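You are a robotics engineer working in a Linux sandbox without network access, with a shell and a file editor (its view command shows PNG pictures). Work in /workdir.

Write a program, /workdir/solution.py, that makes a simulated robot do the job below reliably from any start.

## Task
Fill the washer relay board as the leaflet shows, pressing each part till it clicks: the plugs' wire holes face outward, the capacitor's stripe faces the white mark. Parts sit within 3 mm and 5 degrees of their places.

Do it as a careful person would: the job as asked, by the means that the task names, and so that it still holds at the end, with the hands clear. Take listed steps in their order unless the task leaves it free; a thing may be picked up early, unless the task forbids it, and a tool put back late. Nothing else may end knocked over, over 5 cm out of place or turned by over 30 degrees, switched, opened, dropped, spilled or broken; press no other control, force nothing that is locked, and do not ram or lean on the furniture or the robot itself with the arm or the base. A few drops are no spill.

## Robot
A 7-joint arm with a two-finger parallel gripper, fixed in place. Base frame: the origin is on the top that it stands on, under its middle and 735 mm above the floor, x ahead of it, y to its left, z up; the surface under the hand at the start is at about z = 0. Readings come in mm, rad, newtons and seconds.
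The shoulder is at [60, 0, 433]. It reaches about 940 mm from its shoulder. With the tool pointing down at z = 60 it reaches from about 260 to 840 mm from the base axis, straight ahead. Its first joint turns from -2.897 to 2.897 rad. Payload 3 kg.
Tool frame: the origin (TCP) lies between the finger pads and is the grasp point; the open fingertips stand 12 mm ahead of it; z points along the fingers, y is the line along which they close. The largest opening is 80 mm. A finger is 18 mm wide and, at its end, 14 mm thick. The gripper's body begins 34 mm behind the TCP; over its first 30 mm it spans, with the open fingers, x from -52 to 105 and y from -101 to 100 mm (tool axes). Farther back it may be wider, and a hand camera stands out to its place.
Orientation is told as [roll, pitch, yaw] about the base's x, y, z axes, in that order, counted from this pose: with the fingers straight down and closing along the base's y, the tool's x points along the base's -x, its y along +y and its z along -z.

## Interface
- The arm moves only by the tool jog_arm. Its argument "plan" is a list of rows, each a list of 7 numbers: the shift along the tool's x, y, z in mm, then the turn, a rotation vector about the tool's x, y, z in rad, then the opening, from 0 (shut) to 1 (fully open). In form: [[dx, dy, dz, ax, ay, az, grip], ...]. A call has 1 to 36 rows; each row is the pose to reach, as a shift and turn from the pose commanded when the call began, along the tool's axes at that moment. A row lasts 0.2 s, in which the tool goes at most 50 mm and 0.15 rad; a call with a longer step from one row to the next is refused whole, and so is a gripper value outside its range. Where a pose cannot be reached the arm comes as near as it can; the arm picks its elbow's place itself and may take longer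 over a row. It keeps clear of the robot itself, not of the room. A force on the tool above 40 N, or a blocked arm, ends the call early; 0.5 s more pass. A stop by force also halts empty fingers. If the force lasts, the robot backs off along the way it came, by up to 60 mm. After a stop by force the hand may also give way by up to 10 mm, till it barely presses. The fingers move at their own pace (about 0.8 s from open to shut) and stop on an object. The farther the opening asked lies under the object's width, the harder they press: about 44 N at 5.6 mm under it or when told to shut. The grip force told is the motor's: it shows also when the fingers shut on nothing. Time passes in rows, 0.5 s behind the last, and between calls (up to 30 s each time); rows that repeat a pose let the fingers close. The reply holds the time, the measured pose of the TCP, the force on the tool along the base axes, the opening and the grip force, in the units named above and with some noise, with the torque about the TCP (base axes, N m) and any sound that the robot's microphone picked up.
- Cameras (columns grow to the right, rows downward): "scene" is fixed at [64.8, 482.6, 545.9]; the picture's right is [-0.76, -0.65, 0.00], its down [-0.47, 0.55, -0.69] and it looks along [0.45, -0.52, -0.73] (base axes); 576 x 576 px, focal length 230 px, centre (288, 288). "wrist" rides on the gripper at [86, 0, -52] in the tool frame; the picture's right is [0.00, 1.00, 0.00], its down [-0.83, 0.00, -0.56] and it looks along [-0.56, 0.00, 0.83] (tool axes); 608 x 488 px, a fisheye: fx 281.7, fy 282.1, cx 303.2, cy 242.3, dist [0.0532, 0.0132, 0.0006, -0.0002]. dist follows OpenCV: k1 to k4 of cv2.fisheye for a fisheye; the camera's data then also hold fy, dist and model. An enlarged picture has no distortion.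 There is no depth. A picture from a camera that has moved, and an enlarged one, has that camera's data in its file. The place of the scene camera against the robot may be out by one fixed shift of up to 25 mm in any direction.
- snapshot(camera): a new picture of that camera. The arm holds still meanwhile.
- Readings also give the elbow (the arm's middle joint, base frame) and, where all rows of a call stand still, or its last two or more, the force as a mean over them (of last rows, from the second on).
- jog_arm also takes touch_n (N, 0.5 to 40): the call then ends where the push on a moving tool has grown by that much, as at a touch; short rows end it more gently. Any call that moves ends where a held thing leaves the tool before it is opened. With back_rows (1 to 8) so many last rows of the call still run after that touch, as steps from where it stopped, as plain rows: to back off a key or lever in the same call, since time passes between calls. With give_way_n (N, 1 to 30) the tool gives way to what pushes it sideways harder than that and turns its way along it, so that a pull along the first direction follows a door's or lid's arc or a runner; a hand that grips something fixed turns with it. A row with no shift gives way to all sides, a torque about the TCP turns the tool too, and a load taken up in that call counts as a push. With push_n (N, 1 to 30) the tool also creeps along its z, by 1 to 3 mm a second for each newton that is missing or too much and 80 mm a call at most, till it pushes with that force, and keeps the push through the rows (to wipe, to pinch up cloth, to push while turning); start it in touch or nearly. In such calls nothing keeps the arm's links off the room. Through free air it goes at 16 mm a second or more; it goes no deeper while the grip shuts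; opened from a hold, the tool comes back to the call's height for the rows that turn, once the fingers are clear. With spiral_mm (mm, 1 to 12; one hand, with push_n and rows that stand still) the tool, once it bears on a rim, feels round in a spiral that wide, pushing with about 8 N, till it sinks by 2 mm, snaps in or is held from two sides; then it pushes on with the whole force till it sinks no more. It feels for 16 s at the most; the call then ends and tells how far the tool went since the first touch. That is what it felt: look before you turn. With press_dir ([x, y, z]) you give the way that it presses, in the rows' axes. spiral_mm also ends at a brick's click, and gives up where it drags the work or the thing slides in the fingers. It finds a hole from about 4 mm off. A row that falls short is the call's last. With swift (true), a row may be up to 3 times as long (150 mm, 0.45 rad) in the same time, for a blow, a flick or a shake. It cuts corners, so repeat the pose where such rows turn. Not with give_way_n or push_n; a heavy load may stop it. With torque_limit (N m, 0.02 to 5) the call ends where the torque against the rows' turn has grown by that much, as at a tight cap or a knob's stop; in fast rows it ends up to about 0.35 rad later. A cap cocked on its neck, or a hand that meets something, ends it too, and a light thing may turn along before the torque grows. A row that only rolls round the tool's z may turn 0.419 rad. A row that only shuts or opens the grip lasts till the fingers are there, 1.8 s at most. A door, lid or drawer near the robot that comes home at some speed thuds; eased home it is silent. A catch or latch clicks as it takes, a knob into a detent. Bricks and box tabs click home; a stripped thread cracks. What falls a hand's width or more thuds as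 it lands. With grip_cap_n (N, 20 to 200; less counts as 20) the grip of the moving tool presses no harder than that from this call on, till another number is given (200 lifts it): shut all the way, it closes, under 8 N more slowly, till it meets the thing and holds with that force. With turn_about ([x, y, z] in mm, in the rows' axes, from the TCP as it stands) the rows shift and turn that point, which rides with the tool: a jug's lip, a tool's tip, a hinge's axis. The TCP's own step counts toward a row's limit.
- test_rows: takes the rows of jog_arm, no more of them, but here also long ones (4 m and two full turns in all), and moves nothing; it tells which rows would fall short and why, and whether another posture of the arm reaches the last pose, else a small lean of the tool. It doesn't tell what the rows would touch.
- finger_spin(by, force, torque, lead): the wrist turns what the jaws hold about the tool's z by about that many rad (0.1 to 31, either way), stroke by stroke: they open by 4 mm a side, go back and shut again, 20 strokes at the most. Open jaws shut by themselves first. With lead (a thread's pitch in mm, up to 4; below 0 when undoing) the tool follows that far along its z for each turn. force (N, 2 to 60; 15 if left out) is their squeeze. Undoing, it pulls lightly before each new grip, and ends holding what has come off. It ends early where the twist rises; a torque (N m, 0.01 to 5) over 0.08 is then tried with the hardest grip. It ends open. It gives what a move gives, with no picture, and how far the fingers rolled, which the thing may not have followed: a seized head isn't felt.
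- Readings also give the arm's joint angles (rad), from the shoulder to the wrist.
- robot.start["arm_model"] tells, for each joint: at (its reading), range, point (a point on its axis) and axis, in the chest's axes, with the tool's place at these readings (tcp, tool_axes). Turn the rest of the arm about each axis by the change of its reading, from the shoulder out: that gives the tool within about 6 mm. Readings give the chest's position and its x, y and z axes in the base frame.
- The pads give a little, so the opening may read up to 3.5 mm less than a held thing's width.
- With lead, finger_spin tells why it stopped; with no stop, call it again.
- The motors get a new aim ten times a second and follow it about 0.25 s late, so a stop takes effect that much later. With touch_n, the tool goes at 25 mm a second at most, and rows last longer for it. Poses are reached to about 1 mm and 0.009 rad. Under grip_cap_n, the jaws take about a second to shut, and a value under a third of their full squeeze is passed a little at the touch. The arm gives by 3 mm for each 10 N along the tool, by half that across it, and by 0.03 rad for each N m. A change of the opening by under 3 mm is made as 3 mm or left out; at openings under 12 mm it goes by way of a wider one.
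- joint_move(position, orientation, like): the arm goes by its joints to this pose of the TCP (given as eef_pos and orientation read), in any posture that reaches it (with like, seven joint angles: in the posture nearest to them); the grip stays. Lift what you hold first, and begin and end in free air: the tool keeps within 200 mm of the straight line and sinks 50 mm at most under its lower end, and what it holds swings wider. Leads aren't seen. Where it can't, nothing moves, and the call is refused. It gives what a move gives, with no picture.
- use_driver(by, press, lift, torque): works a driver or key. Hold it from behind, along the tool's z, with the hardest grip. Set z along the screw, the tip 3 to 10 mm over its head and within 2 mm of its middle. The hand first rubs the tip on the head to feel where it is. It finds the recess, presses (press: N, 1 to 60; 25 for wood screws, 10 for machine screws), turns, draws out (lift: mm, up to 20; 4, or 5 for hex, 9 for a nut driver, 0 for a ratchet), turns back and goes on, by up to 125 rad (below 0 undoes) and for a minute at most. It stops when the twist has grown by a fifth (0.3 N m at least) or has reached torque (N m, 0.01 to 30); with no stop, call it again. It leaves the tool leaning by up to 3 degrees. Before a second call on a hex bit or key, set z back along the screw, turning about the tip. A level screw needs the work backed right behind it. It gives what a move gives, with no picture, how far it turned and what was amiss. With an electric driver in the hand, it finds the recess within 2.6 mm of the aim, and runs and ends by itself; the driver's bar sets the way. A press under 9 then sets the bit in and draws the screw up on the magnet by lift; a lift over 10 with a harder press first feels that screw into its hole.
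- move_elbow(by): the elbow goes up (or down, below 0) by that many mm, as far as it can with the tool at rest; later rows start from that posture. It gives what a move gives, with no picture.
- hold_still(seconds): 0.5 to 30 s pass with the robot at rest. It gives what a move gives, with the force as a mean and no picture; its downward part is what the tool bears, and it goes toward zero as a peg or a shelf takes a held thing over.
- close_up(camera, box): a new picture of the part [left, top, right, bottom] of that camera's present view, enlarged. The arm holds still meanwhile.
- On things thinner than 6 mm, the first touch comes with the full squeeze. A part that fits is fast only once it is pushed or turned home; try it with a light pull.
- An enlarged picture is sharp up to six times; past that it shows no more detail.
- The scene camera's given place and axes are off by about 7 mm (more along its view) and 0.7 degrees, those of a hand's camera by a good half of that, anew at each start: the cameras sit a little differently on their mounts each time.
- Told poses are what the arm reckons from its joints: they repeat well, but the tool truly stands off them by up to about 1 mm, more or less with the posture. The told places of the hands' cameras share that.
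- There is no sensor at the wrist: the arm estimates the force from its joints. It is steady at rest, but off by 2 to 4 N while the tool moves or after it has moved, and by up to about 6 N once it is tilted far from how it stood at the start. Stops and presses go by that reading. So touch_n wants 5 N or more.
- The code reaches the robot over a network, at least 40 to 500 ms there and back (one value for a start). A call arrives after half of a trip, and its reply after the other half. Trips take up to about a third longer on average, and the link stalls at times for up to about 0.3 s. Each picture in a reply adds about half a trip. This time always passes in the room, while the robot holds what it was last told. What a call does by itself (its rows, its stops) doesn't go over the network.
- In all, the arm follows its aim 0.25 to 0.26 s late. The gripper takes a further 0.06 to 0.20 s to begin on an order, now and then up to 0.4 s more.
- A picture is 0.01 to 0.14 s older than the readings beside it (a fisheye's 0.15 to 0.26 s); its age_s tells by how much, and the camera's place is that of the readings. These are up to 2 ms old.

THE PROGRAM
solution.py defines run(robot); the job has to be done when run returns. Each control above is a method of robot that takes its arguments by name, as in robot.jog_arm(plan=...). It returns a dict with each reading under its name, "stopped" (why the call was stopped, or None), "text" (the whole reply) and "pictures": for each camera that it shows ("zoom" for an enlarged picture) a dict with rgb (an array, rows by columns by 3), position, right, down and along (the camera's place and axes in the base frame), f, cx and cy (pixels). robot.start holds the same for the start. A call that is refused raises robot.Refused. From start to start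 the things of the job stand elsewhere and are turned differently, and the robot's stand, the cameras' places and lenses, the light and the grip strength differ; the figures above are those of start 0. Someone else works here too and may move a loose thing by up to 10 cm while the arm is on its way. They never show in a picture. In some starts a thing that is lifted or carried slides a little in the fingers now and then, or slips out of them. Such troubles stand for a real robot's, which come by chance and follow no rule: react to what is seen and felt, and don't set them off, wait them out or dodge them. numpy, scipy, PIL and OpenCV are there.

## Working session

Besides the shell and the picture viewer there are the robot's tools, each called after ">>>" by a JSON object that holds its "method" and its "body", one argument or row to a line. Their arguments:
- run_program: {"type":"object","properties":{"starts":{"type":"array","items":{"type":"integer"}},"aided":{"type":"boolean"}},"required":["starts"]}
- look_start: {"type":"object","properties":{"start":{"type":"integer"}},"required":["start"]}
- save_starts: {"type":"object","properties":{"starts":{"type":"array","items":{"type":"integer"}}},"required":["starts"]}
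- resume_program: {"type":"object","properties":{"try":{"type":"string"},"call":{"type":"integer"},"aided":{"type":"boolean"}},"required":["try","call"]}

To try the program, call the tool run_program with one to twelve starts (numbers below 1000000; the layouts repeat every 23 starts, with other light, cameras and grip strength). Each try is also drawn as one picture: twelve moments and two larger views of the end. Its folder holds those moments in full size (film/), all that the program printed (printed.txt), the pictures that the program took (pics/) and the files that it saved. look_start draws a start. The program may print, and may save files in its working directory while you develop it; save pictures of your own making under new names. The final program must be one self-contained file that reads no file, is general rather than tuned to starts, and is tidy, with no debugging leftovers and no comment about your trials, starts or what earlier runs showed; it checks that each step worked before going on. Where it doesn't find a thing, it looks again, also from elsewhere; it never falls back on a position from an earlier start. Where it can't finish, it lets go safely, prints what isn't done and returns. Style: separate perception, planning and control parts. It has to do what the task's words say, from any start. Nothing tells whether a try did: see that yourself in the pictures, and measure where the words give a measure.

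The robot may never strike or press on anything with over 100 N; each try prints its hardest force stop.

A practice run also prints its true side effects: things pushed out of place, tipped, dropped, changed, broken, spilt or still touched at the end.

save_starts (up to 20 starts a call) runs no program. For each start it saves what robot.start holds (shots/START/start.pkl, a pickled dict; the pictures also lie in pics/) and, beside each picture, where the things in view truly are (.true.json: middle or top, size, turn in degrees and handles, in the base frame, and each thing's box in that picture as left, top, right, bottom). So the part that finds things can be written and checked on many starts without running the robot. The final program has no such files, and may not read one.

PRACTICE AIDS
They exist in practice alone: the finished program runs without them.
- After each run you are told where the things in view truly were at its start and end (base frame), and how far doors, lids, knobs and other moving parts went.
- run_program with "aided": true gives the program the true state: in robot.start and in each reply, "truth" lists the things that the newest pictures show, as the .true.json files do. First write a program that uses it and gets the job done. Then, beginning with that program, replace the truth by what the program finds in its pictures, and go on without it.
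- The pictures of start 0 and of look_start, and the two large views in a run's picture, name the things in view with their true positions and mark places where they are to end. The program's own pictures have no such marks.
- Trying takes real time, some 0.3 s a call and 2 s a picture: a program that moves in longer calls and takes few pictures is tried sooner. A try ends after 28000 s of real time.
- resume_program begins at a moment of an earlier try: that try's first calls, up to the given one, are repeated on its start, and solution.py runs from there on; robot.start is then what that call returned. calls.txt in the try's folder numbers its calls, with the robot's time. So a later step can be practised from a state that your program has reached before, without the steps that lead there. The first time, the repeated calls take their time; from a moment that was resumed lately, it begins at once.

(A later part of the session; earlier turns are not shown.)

```bash
cd /workdir && ls && ls src dev runs && cat src/a_geometry.py
```

```text
dev
pics
runs
shots
solution.py
src
start0
tab.py
tab2.py
dev:
base.py
collect.py
data.py
layouts.py
mont.py
montc.py
run_collect.py

runs:
002_start1
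004_start22
005_start22
006_start21
007_start22
008_start22
009_start113
009_start114
010_start100
010_start101
010_start102
010_start92
010_start93
010_start94
010_start95
010_start96
010_start97
010_start98
010_start99

src:
a_geometry.py
b_robot.py
p_motion.py
"""Fills the washer relay board: finds the parts, stands them up and presses them into their sockets.

Lengths are in mm, angles in rad, forces in N. A pose is a 4 x 4 matrix in the base frame.
"""
import functools
import heapq
import itertools
from dataclasses import dataclass, field

import cv2
import numpy as np
from scipy import ndimage
from scipy.spatial.transform import Rotation

# ======================================================================================
# Geometry
# ======================================================================================

X, Y, Z = np.eye(3)
DEG = np.pi / 180
TOOL_DOWN = np.diag([-1.0, 1.0, -1.0])


def pose(rotation=None, position=(0, 0, 0)):
    matrix = np.eye(4)
    if rotation is not None:
        matrix[:3, :3] = rotation
    matrix[:3, 3] = position
    return matrix


def turn(vector):
    """The rotation matrix of a rotation vector."""
    return cv2.Rodrigues(np.asarray(vector, float))[0]


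def turn_vector(rotation):
    return Rotation.from_matrix(rotation).as_rotvec()


def flat_pose(x, y, yaw, z=0.0):
    return pose(turn(Z * yaw), (x, y, z))


def yaw_of(matrix):
    return np.arctan2(matrix[1, 0], matrix[0, 0])


def inverse(matrix):
    return pose(matrix[:3, :3].T, -matrix[:3, :3].T @ matrix[:3, 3])


def apply(matrix, points):
    return np.asarray(points, float) @ matrix[:3, :3].T + matrix[:3, 3]


def shifted(matrix, shift):
    return pose(matrix[:3, :3], matrix[:3, 3] + shift)


def between(start, end, share):
    """The pose that lies this share of the way from start to end."""
    rotation = start[:3, :3] @ turn(turn_vector(start[:3, :3].T @ end[:3, :3]) * share)
    return pose(rotation, start[:3, 3] + (end[:3, 3] - start[:3, 3]) * share)


def gap(first, second):
    """Distance and angle between two poses."""
    cosine = (np.trace(first[:3, :3].T @ second[:3, :3]) - 1) / 2
    return np.linalg.norm(first[:3, 3] - second[:3, 3]), np.arccos(np.clip(cosine, -1, 1))


def unit(vector):
    vector = np.asarray(vector, float)
    return vector / np.maximum(np.linalg.norm(vector, axis=-1, keepdims=True), 1e-9)


def wrap(angle, period=2 * np.pi):
    return (angle + period / 2) % period - period / 2


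def grid(*axes):
    return np.stack(np.meshgrid(*axes, indexing="ij"), -1).reshape(-1, len(axes))


def spaced(low, high, step):
    return np.linspace(low, high, max(2, int(np.ceil((high - low) / step)) + 1))


@dataclass
class Box:
    frame: np.ndarray
    half: np.ndarray

    @staticmethod
    def spanning(low, high):
        low, high = np.array(low, float), np.array(high, float)
        return Box(pose(None, (low + high) / 2), np.abs(high - low) / 2)

    def placed(self, matrix):
        return Box(matrix @ self.frame, self.half)

    def grown(self, margin):
        return Box(self.frame, self.half + margin)

    def corners(self):
        return apply(self.frame, grid(*[(-1, 1)] * 3) * self.half)

    def skin(self, step):
        """Points that cover the surface."""
        points = grid(*[spaced(-h, h, step) for h in self.half])
        return apply(self.frame, points[(np.abs(points) > self.half - 1e-6).any(1)])

    def distance(self, points):
        """Signed distance of points, below zero inside."""
        beyond = np.abs((points - self.frame[:3, 3]) @ self.frame[:3, :3]) - self.half
        return np.linalg.norm(np.maximum(beyond, 0), axis=-1) + np.minimum(beyond.max(-1), 0)

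    def hides(self, points, eye):
        """Whether the box stands between the eye and each point."""
        start = (eye - self.frame[:3, 3]) @ self.frame[:3, :3]
        rays = (points - eye) @ self.frame[:3, :3] + 1e-9
        near, far = (-self.half - start) / rays, (self.half - start) / rays
        enter, leave = np.minimum(near, far).max(-1), np.maximum(near, far).min(-1)
        return (enter < leave) & (enter < 1) & (leave > 0)
```

```bash
cd /workdir && cat src/b_robot.py src/p_motion.py
```

```text
# ======================================================================================
# The robot's own shape and kinematics
# ======================================================================================

SHOULDER = np.array([60.0, 0.0, 433.0])
LINKS = [(0, 0, 0), (0, 0, -90), (0, 316, 90), (82.5, 0, 90), (-82.5, 384, -90), (0, 0, 90), (88, 0, 90)]
JOINT_SIGN = np.array([1, 1, 1, -1, 1, -1, 1])
JOINT_ZERO = np.array([0, 0, 0, 0, 0, np.pi, np.pi / 4])
JOINT_LOW = np.array([-2.862, -1.728, -2.862, 0.105, -2.862, -0.576, -3.648])
JOINT_HIGH = np.array([2.862, 1.728, 2.862, 3.037, 2.862, 3.124, 2.077])
FLANGE_TO_TOOL = flat_pose(0, 0, 3 * np.pi / 4, 207)

FULL_OPENING = 80.0
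FINGERTIP = 12.0
FINGER_THICKNESS = 15.0
STAND = Box.spanning((-190, -127, 70), (151, 211, 100))
PEDESTAL = Box.spanning((-125, -125, 0), (125, 125, 72))
COLUMN = Box.spanning((-95, -85, 100), (132, 85, 240))
POLE = Box.spanning((-185, 135, 100), (-115, 205, 1500))

HAND_BODY = [
    Box.spanning((-20, -102, -50), (20, 102, -34)),
    Box.spanning((-26, -104, -75), (26, 104, -50)),
    Box.spanning((-32, -104, -104), (32, 104, -75)),
    Box.spanning((-52, -16, -80), (-28, 16, -44)),
    Box(pose(turn(Y * -0.597), (92, 0, -65)), np.array([11.5, 14, 11.5])),
    Box(pose(turn(Y * -0.42), (56, 0, -83)), np.array([32, 6, 5])),
    Box.spanning((-44, -44, -160), (44, 44, -104)),
    Box.spanning((-32, -94, -150), (32, 104, -104)),
]

# Balls that cover the arm: the link that carries each, its place on that link, its radius.
ARM_BALLS = [
    (2, (0, 0, -130), 66), (2, (0, 0, -60), 66), (2, (40, 20, -10), 66), (3, (0, 0, 45), 62), (3, (0, 0, -45), 62),
    (4, (0, 0, -290), 66), (4, (0, 10, -220), 64), (4, (0, 55, -140), 48), (4, (0, 75, -70), 45),
    (4, (0, 60, 0), 62), (5, (0, 0, 0), 56), (5, (88, 25, 0), 54), (5, (88, -25, 0), 50),
]


def finger_boxes(opening):
    """The two fingers, each as pad, slanted shank and root, in the tool frame."""
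    boxes = []
    for side in (-1, 1):
        inner = side * opening / 2
        boxes += [
            Box.spanning((-9, inner, -5.5), (9, inner + side * FINGER_THICKNESS, FINGERTIP)),
            Box(pose(turn(X * side * 0.6), (0, inner + side * 16.5, -14)), np.array([10, 4, 11])),
            Box.spanning((-10.5, inner + side * 10, -34), (10.5, inner + side * 26, -21)),
        ]
    return boxes


def link_step(index, angle):
    """The pose of a link on the one before it, for an array of angles of its joint."""
    reach, rise, twist = LINKS[index]
    ca, sa, c, s = np.cos(twist * DEG), np.sin(twist * DEG), np.cos(angle), np.sin(angle)
    one, zero = np.ones_like(c), np.zeros_like(c)
    rows = [[c, -s, zero, reach * one], [s * ca, c * ca, -sa * one, -rise * sa * one],
            [s * sa, c * sa, ca * one, rise * ca * one], [zero, zero, zero, one]]
    return np.moveaxis(np.array(rows), (0, 1), (-2, -1))


def link_poses(joints):
    """The poses of the seven links and of the tool, for one set of joint readings or many."""
    angles = np.asarray(joints) * JOINT_SIGN + JOINT_ZERO
    frames, frame = [], pose(None, SHOULDER)
    for index in range(7):
        frame = frame @ link_step(index, angles[..., index])
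        frames.append(frame)
    return frames + [frame @ FLANGE_TO_TOOL]


def arm_balls(joints):
    frames = link_poses(joints)
    centres = [frames[link][..., :3, :3] @ np.array(place, float) + frames[link][..., :3, 3]
               for link, place, _ in ARM_BALLS]
    return np.stack(centres, -2), np.array([radius for _, _, radius in ARM_BALLS], float)


def postures(tool):
    """Sets of joint readings that reach a tool pose, sampled over the last joint."""
    last = np.arange(JOINT_LOW[6] + 0.02, JOINT_HIGH[6], 0.05) + JOINT_ZERO[6]
    wrist = tool @ inverse(FLANGE_TO_TOOL) @ np.linalg.inv(link_step(6, last))
    span = wrist[:, :3, 3] - SHOULDER
    upper, fore, offset = LINKS[2][1], LINKS[4][1], LINKS[3][0]
    a, b = upper * fore - offset ** 2, -offset * (upper + fore)
    cosine = ((span ** 2).sum(1) - upper ** 2 - fore ** 2 - 2 * offset ** 2) / (2 * np.hypot(a, b))
    elbow = np.arctan2(b, a) - np.arccos(np.clip(cosine, -1, 1))
    across = offset * (np.cos(elbow) - 1) + upper * np.sin(elbow)
    along = fore - offset * np.sin(elbow) + upper * np.cos(elbow)
    seen = np.einsum("nji,nj->ni", wrist[:, :3, :3], span)
    sine = seen[:, 2] / np.where(np.abs(across) < 1e-6, 1e-6, across)
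    possible = (np.abs(cosine) < 1) & (np.abs(sine) < 1)
    found = []
    for roll in (np.arcsin(np.clip(sine, -1, 1)), np.pi - np.arcsin(np.clip(sine, -1, 1))):
        bend = np.arctan2(along, across * np.cos(roll)) - np.arctan2(seen[:, 1], seen[:, 0])
        forearm = link_step(3, elbow) @ link_step(4, roll) @ link_step(5, bend)
        ball = wrist[:, :3, :3] @ forearm[:, :3, :3].transpose(0, 2, 1)
        for sign in (1, -1):
            angles = np.stack([np.arctan2(sign * ball[:, 1, 2], sign * ball[:, 0, 2]),
                               sign * np.arccos(np.clip(ball[:, 2, 2], -1, 1)),
                               np.arctan2(sign * ball[:, 2, 1], -sign * ball[:, 2, 0]), elbow, roll, bend, last], 1)
            middle = (JOINT_LOW + JOINT_HIGH) / 2
            found.append((middle + wrap((angles - JOINT_ZERO) * JOINT_SIGN - middle))[possible])
    found = np.concatenate(found)
    return found[((found > JOINT_LOW) & (found < JOINT_HIGH)).all(1)]


# ======================================================================================
# Planning: clearances, postures and paths
# ======================================================================================

BODY_POINTS = np.concatenate([box.skin(9) for box in HAND_BODY[:6]] + [box.skin(22) for box in HAND_BODY[6:]])
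COARSE_BODY_POINTS = np.concatenate([box.skin(24) for box in HAND_BODY])
OWN_BOXES = [STAND.grown(8), PEDESTAL, COLUMN.grown(8), POLE, Box.spanning((-8, -68, 240), (128, 68, 380)),
             Box.spanning((-40, -100, 370), (160, 100, 500))]
BODY_MARGIN = 3.0
FINGER_MARGIN = 0.8
ARM_MARGIN = 8.0


@functools.lru_cache(maxsize=None)
def finger_points(opening):
    return np.concatenate([box.skin(4) for box in finger_boxes(opening)])


class Space:
    """The things that the robot has to keep clear of, as boxes on the bench top."""

    def __init__(self, boxes):
        self.boxes = list(boxes) + OWN_BOXES
        self.centres = np.array([box.frame[:3, 3] for box in self.boxes])
        self.axes = np.array([box.frame[:3, :3] for box in self.boxes])
        self.halves = np.array([box.half for box in self.boxes])

    def distances(self, point):
        beyond = np.abs(np.einsum("nji,nj->ni", self.axes, point - self.centres)) - self.halves
        return np.linalg.norm(np.maximum(beyond, 0), axis=1)

    def room(self, points, limit=40.0):
        """The least distance of the points from anything, told up to a limit."""
        low, high = points.min(0), points.max(0)
        least = min(limit, low[2])
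        reach = self.distances((low + high) / 2) - np.linalg.norm(high - low) / 2
        for index in np.argsort(reach):
            if reach[index] >= least:
                break
            least = min(least, self.boxes[index].distance(points).min())
        return least

    def hand_room(self, tool, opening, load=None, coarse=False):
        """The room to spare round the hand and what it carries; below zero it is too near something."""
        room = self.room(apply(tool, finger_points(round(opening)))) - FINGER_MARGIN
        if room > 0 and load is not None:
            room = min(room, self.room(apply(tool, load)))
        if room > 0:
            room = min(room, self.room(apply(tool, COARSE_BODY_POINTS if coarse else BODY_POINTS)) - BODY_MARGIN)
        return room

    def arm_room(self, joints):
        """The room to spare round the arm's links, for each of many postures."""
        centres, radii = arm_balls(joints)
        room = (centres[..., 2] - radii).min(-1)
        for box in self.boxes:
            if box.frame[2, 3] + np.abs(box.frame[2, :3]) @ box.half < centres[..., 2].min() - 120:
                continue
            first = 5 if any(box is own for own in OWN_BOXES[4:]) else 0
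            room = np.minimum(room, (box.distance(centres) - radii)[..., first:].min(-1))
        return room - ARM_MARGIN

    def good_postures(self, tool):
        """The clear postures for a tool pose and a cost for each; the least awkward comes first."""
        joints = postures(tool)
        joints = joints[(joints[:, 1] > -0.9) & (np.abs(joints[:, 2]) < 1.7) & (joints[:, 5] < 2.25)]
        joints = joints[(np.minimum(joints - JOINT_LOW, JOINT_HIGH - joints) > 0.06).all(1)]
        if len(joints) == 0:
            return joints, np.zeros(0)
        room = self.arm_room(joints)
        slack = np.minimum(joints - JOINT_LOW, JOINT_HIGH - joints)
        cost = (14 * (np.maximum(0.35 - slack, 0) ** 2).sum(1) + 0.5 * joints[:, 2] ** 2
                + np.maximum(35 - room, 0) / 35 + np.maximum(600 - link_poses(joints)[3][:, 2, 3], 0) / 120
                + 4 * np.maximum(0.7 - joints[:, 3], 0))
        order = [index for index in np.argsort(cost) if room[index] > 0]
        return joints[order], cost[order]

    def stretch_is_clear(self, start, end, opening, load, margin):
        """Whether the straight way between two postures is clear. The margin grows away from both ends."""
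        tools = link_poses(np.linspace(start, end, 9))[-1]
        length = sum(distance + 130 * angle for distance, angle in map(gap, tools[:-1], tools[1:]))
        shares = np.linspace(0, 1, int(length / 14) + 3)[1:-1]
        joints = start + (end - start) * shares[:, None]
        if self.arm_room(joints).min() < -ARM_MARGIN / 2:
            return False
        tools = link_poses(joints)[-1]
        needed = np.minimum(margin, np.minimum(shares, 1 - shares) * length * 0.15)
        order = np.argsort(np.abs(shares - 0.5))
        return all(self.hand_room(tools[i], opening, load, coarse=needed[i] > 9) > needed[i] - 1 for i in order)

    def path(self, start, end, opening, load=None, margin=12.0):
        """Postures that lead from start to end by clear straight stretches, or None."""
        clear = functools.partial(self.stretch_is_clear, opening=opening, load=load, margin=margin)
        if clear(start, end):
            return [end]
        ends = [link_poses(joints)[-1] for joints in (start, end)]
        layers = []
        for joints, tool in zip((start, end), ends):
            outward = unit([*(tool[:2, 3] - SHOULDER[:2]), 0])
            layer = [joints]
            for rise, out in ((45, 0), (20, 50), (100, 20), (100, -60), (60, 100), (190, 0), (190, 80), (280, -40)):
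                near = self.nearest_posture(shifted(tool, Z * rise + outward * out), joints)
                if near is not None and np.abs(near - joints).max() < 1.2:
                    layer.append(near)
            layers.append(layer)
        middle = []
        mean = (start + end) / 2
        tool = link_poses(mean)[-1]
        outward = unit([*(tool[:2, 3] - SHOULDER[:2]), 0])
        for radius, height in itertools.product((270, 340, 420), (110, 190, 300, 400)):
            place = SHOULDER * (1, 1, 0) + outward * radius + Z * height
            near = self.nearest_posture(pose(tool[:3, :3], place), mean)
            if near is not None:
                middle.append(near)
        nodes = layers[0] + layers[1] + middle
        nodes = [joints for index, joints in enumerate(nodes) if index in (0, len(layers[0]))
                 or self.hand_room(link_poses(joints)[-1], opening, load) > margin]
        return shortest_way(nodes, next(i for i, joints in enumerate(nodes) if joints is end), clear)

    def nearest_posture(self, tool, like):
        joints, cost = self.good_postures(tool)
        if len(joints) == 0:
            return None
        return joints[np.argmin(np.linalg.norm(joints - like, axis=1) + 0.15 * cost)]


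def shortest_way(nodes, goal, clear):
    """The cheapest chain of clear stretches from the first node to the goal; low ways cost less."""
    places = link_poses(np.array(nodes))[-1][:, :3, 3]
    queue, reached = [(0.0, 0, [])], set()
    while queue:
        cost, index, way = heapq.heappop(queue)
        if index in reached or (way and not clear(nodes[way[-1]], nodes[index])):
            continue
        reached.add(index)
        if index == goal:
            return [nodes[step] for step in way[1:] + [index]]
        for other in set(range(len(nodes))) - reached:
            step = np.linalg.norm(nodes[other] - nodes[index]) + 0.15 + places[other, 2] / 400
            heapq.heappush(queue, (cost + step, other, way + [index]))
    return None
```

```bash
cd /workdir && cat dev/layouts.py dev/collect.py dev/run_collect.py dev/data.py
```

```text
LAY={(393.0, 18.0): ([244.0, 81.0], -45.0, 0), (398.0, -52.0): ([244.0, 81.0], -45.0, 0), (313.0, 40.0): ([209, 117], -45, 1), (311.0, -55.0): ([209, 117], -45, 1), (220.0, -134.0): ([293.0, -32.0], -135.0, 2), (166.0, -145.0): ([293.0, -32.0], -135.0, 2), (381.0, 22.0): ([244.0, 81.0], -45.0, 3), (349.0, -40.0): ([244.0, 81.0], -45.0, 3), (372.0, -453.0): ([230, -115], -90, 4), (307.0, -334.0): ([230, -115], -90, 4), (249.0, -300.0): ([230, -115], -90, 5), (268.0, -243.0): ([230, -115], -90, 5), (460.0, -10.0): ([209.0, 117.0], -45.0, 6), (351.0, 65.0): ([209.0, 117.0], -45.0, 6), (278.0, -284.0): ([230.0, -115.0], -90.0, 7), (167.0, -294.0): ([230.0, -115.0], -90.0, 7), (153.0, -304.0): ([230.0, -115.0], -90.0, 8), (159.0, -266.0): ([230.0, -115.0], -90.0, 8), (198.0, -303.0): ([230.0, -115.0], -90.0, 9), (132.0, -295.0): ([230.0, -115.0], -90.0, 9), (330.0, -565.0): ([230.0, -215.0], -90.0, 10), (170.0, -399.0): ([230.0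, -215.0], -90.0, 10), (275.0, -249.0): ([230.0, -115.0], -90.0, 11), (177.0, -287.0): ([230.0, -115.0], -90.0, 11), (163.0, -172.0): ([230.0, -15.0], -90.0, 12), (308.0, -289.0): ([230.0, -15.0], -90.0, 12), (261.0, -153.0): ([230, -15], -90, 13), (261.0, -187.0): ([230, -15], -90, 13), (285.0, -244.0): ([230.0, -115.0], -90.0, 14), (151.0, -265.0): ([230.0, -115.0], -90.0, 14), (309.0, -439.0): ([230.0, -215.0], -90.0, 15), (268.0, -353.0): ([230.0, -215.0], -90.0, 15), (308.0, -543.0): ([230.0, -215.0], -90.0, 16), (324.0, -494.0): ([230.0, -215.0], -90.0, 16), (166.0, -307.0): ([230.0, -115.0], -90.0, 17), (260.0, -247.0): ([230.0, -115.0], -90.0, 17), (283.0, 242.0): ([230.0, 385.0], -90.0, 18), (158.0, 248.0): ([230.0, 385.0], -90.0, 18), (325.0, -445.0): ([230.0, -115.0], -90.0, 19), (237.0, -298.0): ([230.0, -115.0], -90.0, 19), (273.0, -81.0): ([230.0, 85.0], -90.0, 20), (167.0, -77.0): ([230.0, 85.0], -90.0, 20), (331.0, 81.0): ([173.0, 152.0], -45.0, 21), (253.0, 45.0): ([173.0, 152.0], -45.0, 21), (244.0, -3.0): ([230.0, 185.0], -90.0, 22), (168.0, 53.0): ([230.0, 185.0], -90.0, 22)}

CAMERA_MOUNT = pose(np.array([[0, -0.8268, -0.5625], [1, 0, 0], [0, -0.5625, 0.8268]]) , (86.4, 0, -51.8))
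CAMERA_MOUNT[:3,:3]=Rotation.from_matrix(CAMERA_MOUNT[:3,:3]).as_matrix()
import pickle
def viewing_pose(target, azimuth, elevation, distance, off_axis=0.0):
    along = np.array([np.cos(azimuth) * np.cos(elevation), np.sin(azimuth) * np.cos(elevation), -np.sin(elevation)])
    right = np.array([-np.sin(azimuth), np.cos(azimuth), 0])
    axes = np.column_stack([right, np.cross(along, right), along]) @ turn(X * off_axis)
    return pose(axes, target - along * distance) @ inverse(CAMERA_MOUNT)
class Dev:
    def __init__(s,robot):
        s.r=robot; s.take(robot.start); s.open=80.; s.lens=robot.start['pictures']['wrist']; s.S=Space([]); s.log=[]; s.things=[]; s.load=None
    def take(s,r):
        s.last=r; s.tool=pose(Rotation.from_euler('xyz',r['orientation']).as_matrix()@TOOL_DOWN,r['eef_pos']); s.q=np.array(r['joint angles']); return r
    def show(s,tag):
        r=s.last; print(tag,r['t'],r['eef_pos'],r['orientation'],'F',r['force'],'w',r['gripper_width'],r['grasp_force'],(r['stopped'] or '')[:70],[ (k,r[k]) for k in r if not k.startswith('stop') and k not in('t','eef_pos','orientation','force','mean force','torque','gripper_width','grasp_force','joint angles','text','elbow','chest position','chest axes','pictures','truth',"joints allow a turn about the tool's z of")])
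    def follow(s,way):
        for q in way:
            n=int(np.ceil(np.abs(q-s.q).max()/1.1)); q0=s.q
            for k in range(1,max(n,1)+1):
                qq=q0+(q-q0)*k/max(n,1); T=link_poses(qq)[-1]
                try: s.take(s.r.joint_move(position=T[:3,3].tolist(),orientation=Rotation.from_matrix(T[:3,:3]@TOOL_DOWN).as_euler('xyz').tolist(),like=qq.tolist()))
                except s.r.Refused as e: print('REFUSED',e,qq.round(2),T[:3,3].round(),'hand',s.S.hand_room(T,s.open),'arm',s.S.arm_room(qq)); return False
                if np.abs(s.q-qq).max()>0.3 or s.last['stopped']: print('OFF',qq.round(2),s.q,s.last['stopped'])
        return True
    def travel(s,tools,margin=8):
        opts=[]
        for T in tools:
            if s.S.hand_room(T,s.open,s.load)<margin: continue
            Q,c=s.S.good_postures(T)
            if len(Q):
                c=c+0.4*np.linalg.norm(Q-s.q,axis=1); i=np.argmin(c); opts.append((c[i],Q[i],T))
        for c,q,T in sorted(opts,key=lambda o:o[0])[:4]:
            way=s.S.path(s.q,q,s.open,s.load)
            if way is not None and s.follow(way): return T
        print('NO WAY',len(opts),tools[0][:3,3].round()); return None
    def line(s,T,step=25,astep=0.12,hold=0,w=None,**kw):
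        if w is not None: s.open=w
        D=inverse(s.tool)@T; d=D[:3,3]; rv=turn_vector(D[:3,:3])
        n=min(36-hold,max(1,int(np.ceil(max(np.linalg.norm(d)/step,np.linalg.norm(rv)/astep)))))
        s.take(s.r.jog_arm(plan=[[*map(float,d*k/n),*map(float,rv*k/n),s.open/80] for k in list(range(1,n+1))+[n]*hold],**kw)); s.show('line'); return s.last
    def grip(s,w,**kw):
        s.open=w; s.take(s.r.jog_arm(plan=[[0,0,0,0,0,0,w/80]],**kw)); s.show('grip')
    def zoom(s,P,rad,tag):
        d=apply(inverse(s.tool@CAMERA_MOUNT),P); r=np.hypot(d[0],d[1]); th=np.arctan2(r,d[2]); k=s.lens['dist']
        u=np.array([s.lens['cx'],s.lens['cy']])+d[:2]/max(r,1e-6)*s.lens['f']*th*(1+k[0]*th**2+k[1]*th**4)
        h=max(50,s.lens['f']*np.arctan(rad/np.linalg.norm(d)))
        u=np.clip(u,h,np.array([608,488])-h)
        r=s.r.close_up(camera='wrist',box=[int(u[0]-h),int(u[1]-h),int(u[0]+h),int(u[1]+h)]); s.keep(r['pictures']['zoom'],tag,P); s.note(r); return r
    def keep(s,p,tag,P=None):
        p=dict(p); p['rgb']=cv2.imencode('.png',p['rgb'])[1].tobytes(); s.log.append(dict(tag=tag,pic=p,tool=s.tool,P=P,open=s.last['gripper_width']))
    def note(s,r):
        t=r.get('truth',[]); t=t['things'] if isinstance(t,dict) else t
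        for x in t:
            s.things=[y for y in s.things if not(y['name']==x['name'] and (x['name']!='cube relay' or np.linalg.norm(np.subtract(y['centre'],x['centre']))<8))]+[x]
        return t
    def snap(s,cam,tag):
        r=s.r.snapshot(camera=cam); s.keep(r['pictures'][cam],tag); return s.note(r)
    def get(s,name): return [x for x in s.things if name in x['name']]
    def space(s,skip=None):
        B=[]
        for x in s.things:
            n=x['name']
            if x is skip: continue
            if 'leaflet' in n:
                F=flat_pose(*x['centre'][:2],x['yaw']*DEG)
                B+=[Box.spanning((-215,-100+z*0.5,0),(215,100,z+45)).placed(F) for z in range(0,260,45)]
            elif 'fixture' in n:
                F=flat_pose(*x['centre'][:2],x['yaw']*DEG); s.F=F
                B+=[Box.spanning((-335,-80,0),(335,80,9)).placed(F),Box.spanning((-109,-69,0),(109,69,27)).placed(F),Box.spanning((-900,390,0),(900,500,1500)).placed(F),Box.spanning((-900,-500,0),(-620,500,1500)).placed(F),Box.spanning((600,-300,0),(1200,500,260)).placed(F),
                    Box.spanning((380,-80,0),(600,120,80)).placed(F),Box.spanning((-600,-60,0),(-390,160,90)).placed(F)]
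            elif 'size' in x and max(x['size'])<40:
                h=max(x['size'])*0.6; B.append(Box.spanning((x['centre'][0]-h,x['centre'][1]-h,0),(x['centre'][0]+h,x['centre'][1]+h,x['foot_top_z'][1])))
        s.S=Space(B)
    def begin(s):
        s.note(s.r.start); s.keep(s.r.start['pictures']['scene'],'scene0'); s.keep(s.lens,'wrist0')
        p=s.tool[:3,3]; out=unit([p[0]-60,p[1],0]); r=np.hypot(p[0]-60,p[1])
        s.line(shifted(s.tool,Z*(390-p[2])),step=45)
        s.space()
        s.S=Space([Box.spanning((-900,-900,0),(900,900,280))])
        s.travel([viewing_pose(np.array([270,0,0.]),0,90*DEG,520)])
        s.snap('wrist','over')
        c,y,_=[LAY[tuple(x['centre'][:2])] for x in s.things if tuple(x['centre'][:2]) in LAY][0]
        s.note({'truth':[dict(name='relay fixture plate',centre=[*c,13],yaw=y),dict(name='washer relay board',centre=[*c,22],yaw=y)]}); s.space()
def run(robot):
    d=Dev(robot); d.begin()
    d.space(); F=d.F
    b=d.get('washer')[0]; d.zoom(np.array(b['centre'],float),150,'over_board')
    for u in (250,-250):
        P=apply(F,[u,130,0])
        d.travel([viewing_pose(P,yaw_of(F)-np.pi/2+a*DEG,e*DEG,520,5*DEG) for a in (0,-30,30) for e in (90,100)]); d.snap('wrist','map'); d.space()
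    az=np.arange(12)*30*DEG
    for u in (-290,290):
        P=apply(F,[u,-20,0])
        d.travel([viewing_pose(P,a,e*DEG,380,12*DEG) for a in az for e in (90,)]) is not None or d.travel([viewing_pose(P,a,e*DEG,400,6*DEG) for a in az for e in (75,)])
        d.snap('wrist','station'); d.zoom(P,240,'wide'); d.space()
        for x in list(d.things):
            if 'size' in x and max(x['size'])<40 and (inverse(F)@[*x['centre'],1])[0]*u>0: d.zoom(np.array(x['centre'],float),30,'far:'+x['name'])
    P=apply(F,[0,0,27])
    for a0,e,dist in ((180,65,260),(100,55,240),(260,55,240),(0,85,250)):
        if d.travel([viewing_pose(P,yaw_of(F)+np.pi/2+(a0+da)*DEG,(e+de)*DEG,dist+dd,4*DEG) for da in (0,-15,15) for de in (0,8) for dd in (0,40)]) is not None: d.zoom(P,125,'board')
    for x in list(d.things):
        if 'size' in x and max(x['size'])<40:
            P=np.array(x['centre'],float); done=[]
            for k in range(2):
                A=[a for a in az+0.1*len(d.log) if all(abs(wrap(a-b))>1.3 for b in done)]
                T=d.travel([viewing_pose(P,a,45*DEG,175,-8*DEG) for a in A])
                if T is None: continue
                done.append(yaw_of(T)+np.pi); d.zoom(P,30,'near:'+x['name'])
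    pickle.dump(dict(log=d.log,things=d.things),open('data.pkl','wb'))
import pickle,cv2,numpy as np,glob
def load(f):
    d=pickle.load(open(f,'rb'))
    for e in d['log']: e['pic']['rgb']=cv2.imdecode(np.frombuffer(e['pic']['rgb'],np.uint8),1)
    return d
def sheet(ims,cols,S,out='/tmp/a.png',labels=None):
    rows=(len(ims)+cols-1)//cols; M=np.zeros((rows*S,cols*S,3),np.uint8)
    for k,i in enumerate(ims):
        s=S/max(i.shape[:2]); i=cv2.resize(np.ascontiguousarray(i),None,fx=s,fy=s,interpolation=cv2.INTER_AREA)[:S,:S].copy()
        if labels: cv2.putText(i,str(labels[k]),(2,12),0,.42,(255,0,255),1)
        M[k//cols*S:k//cols*S+i.shape[0],k%cols*S:k%cols*S+i.shape[1]]=i
    cv2.imwrite(out,M[...,::-1])
```

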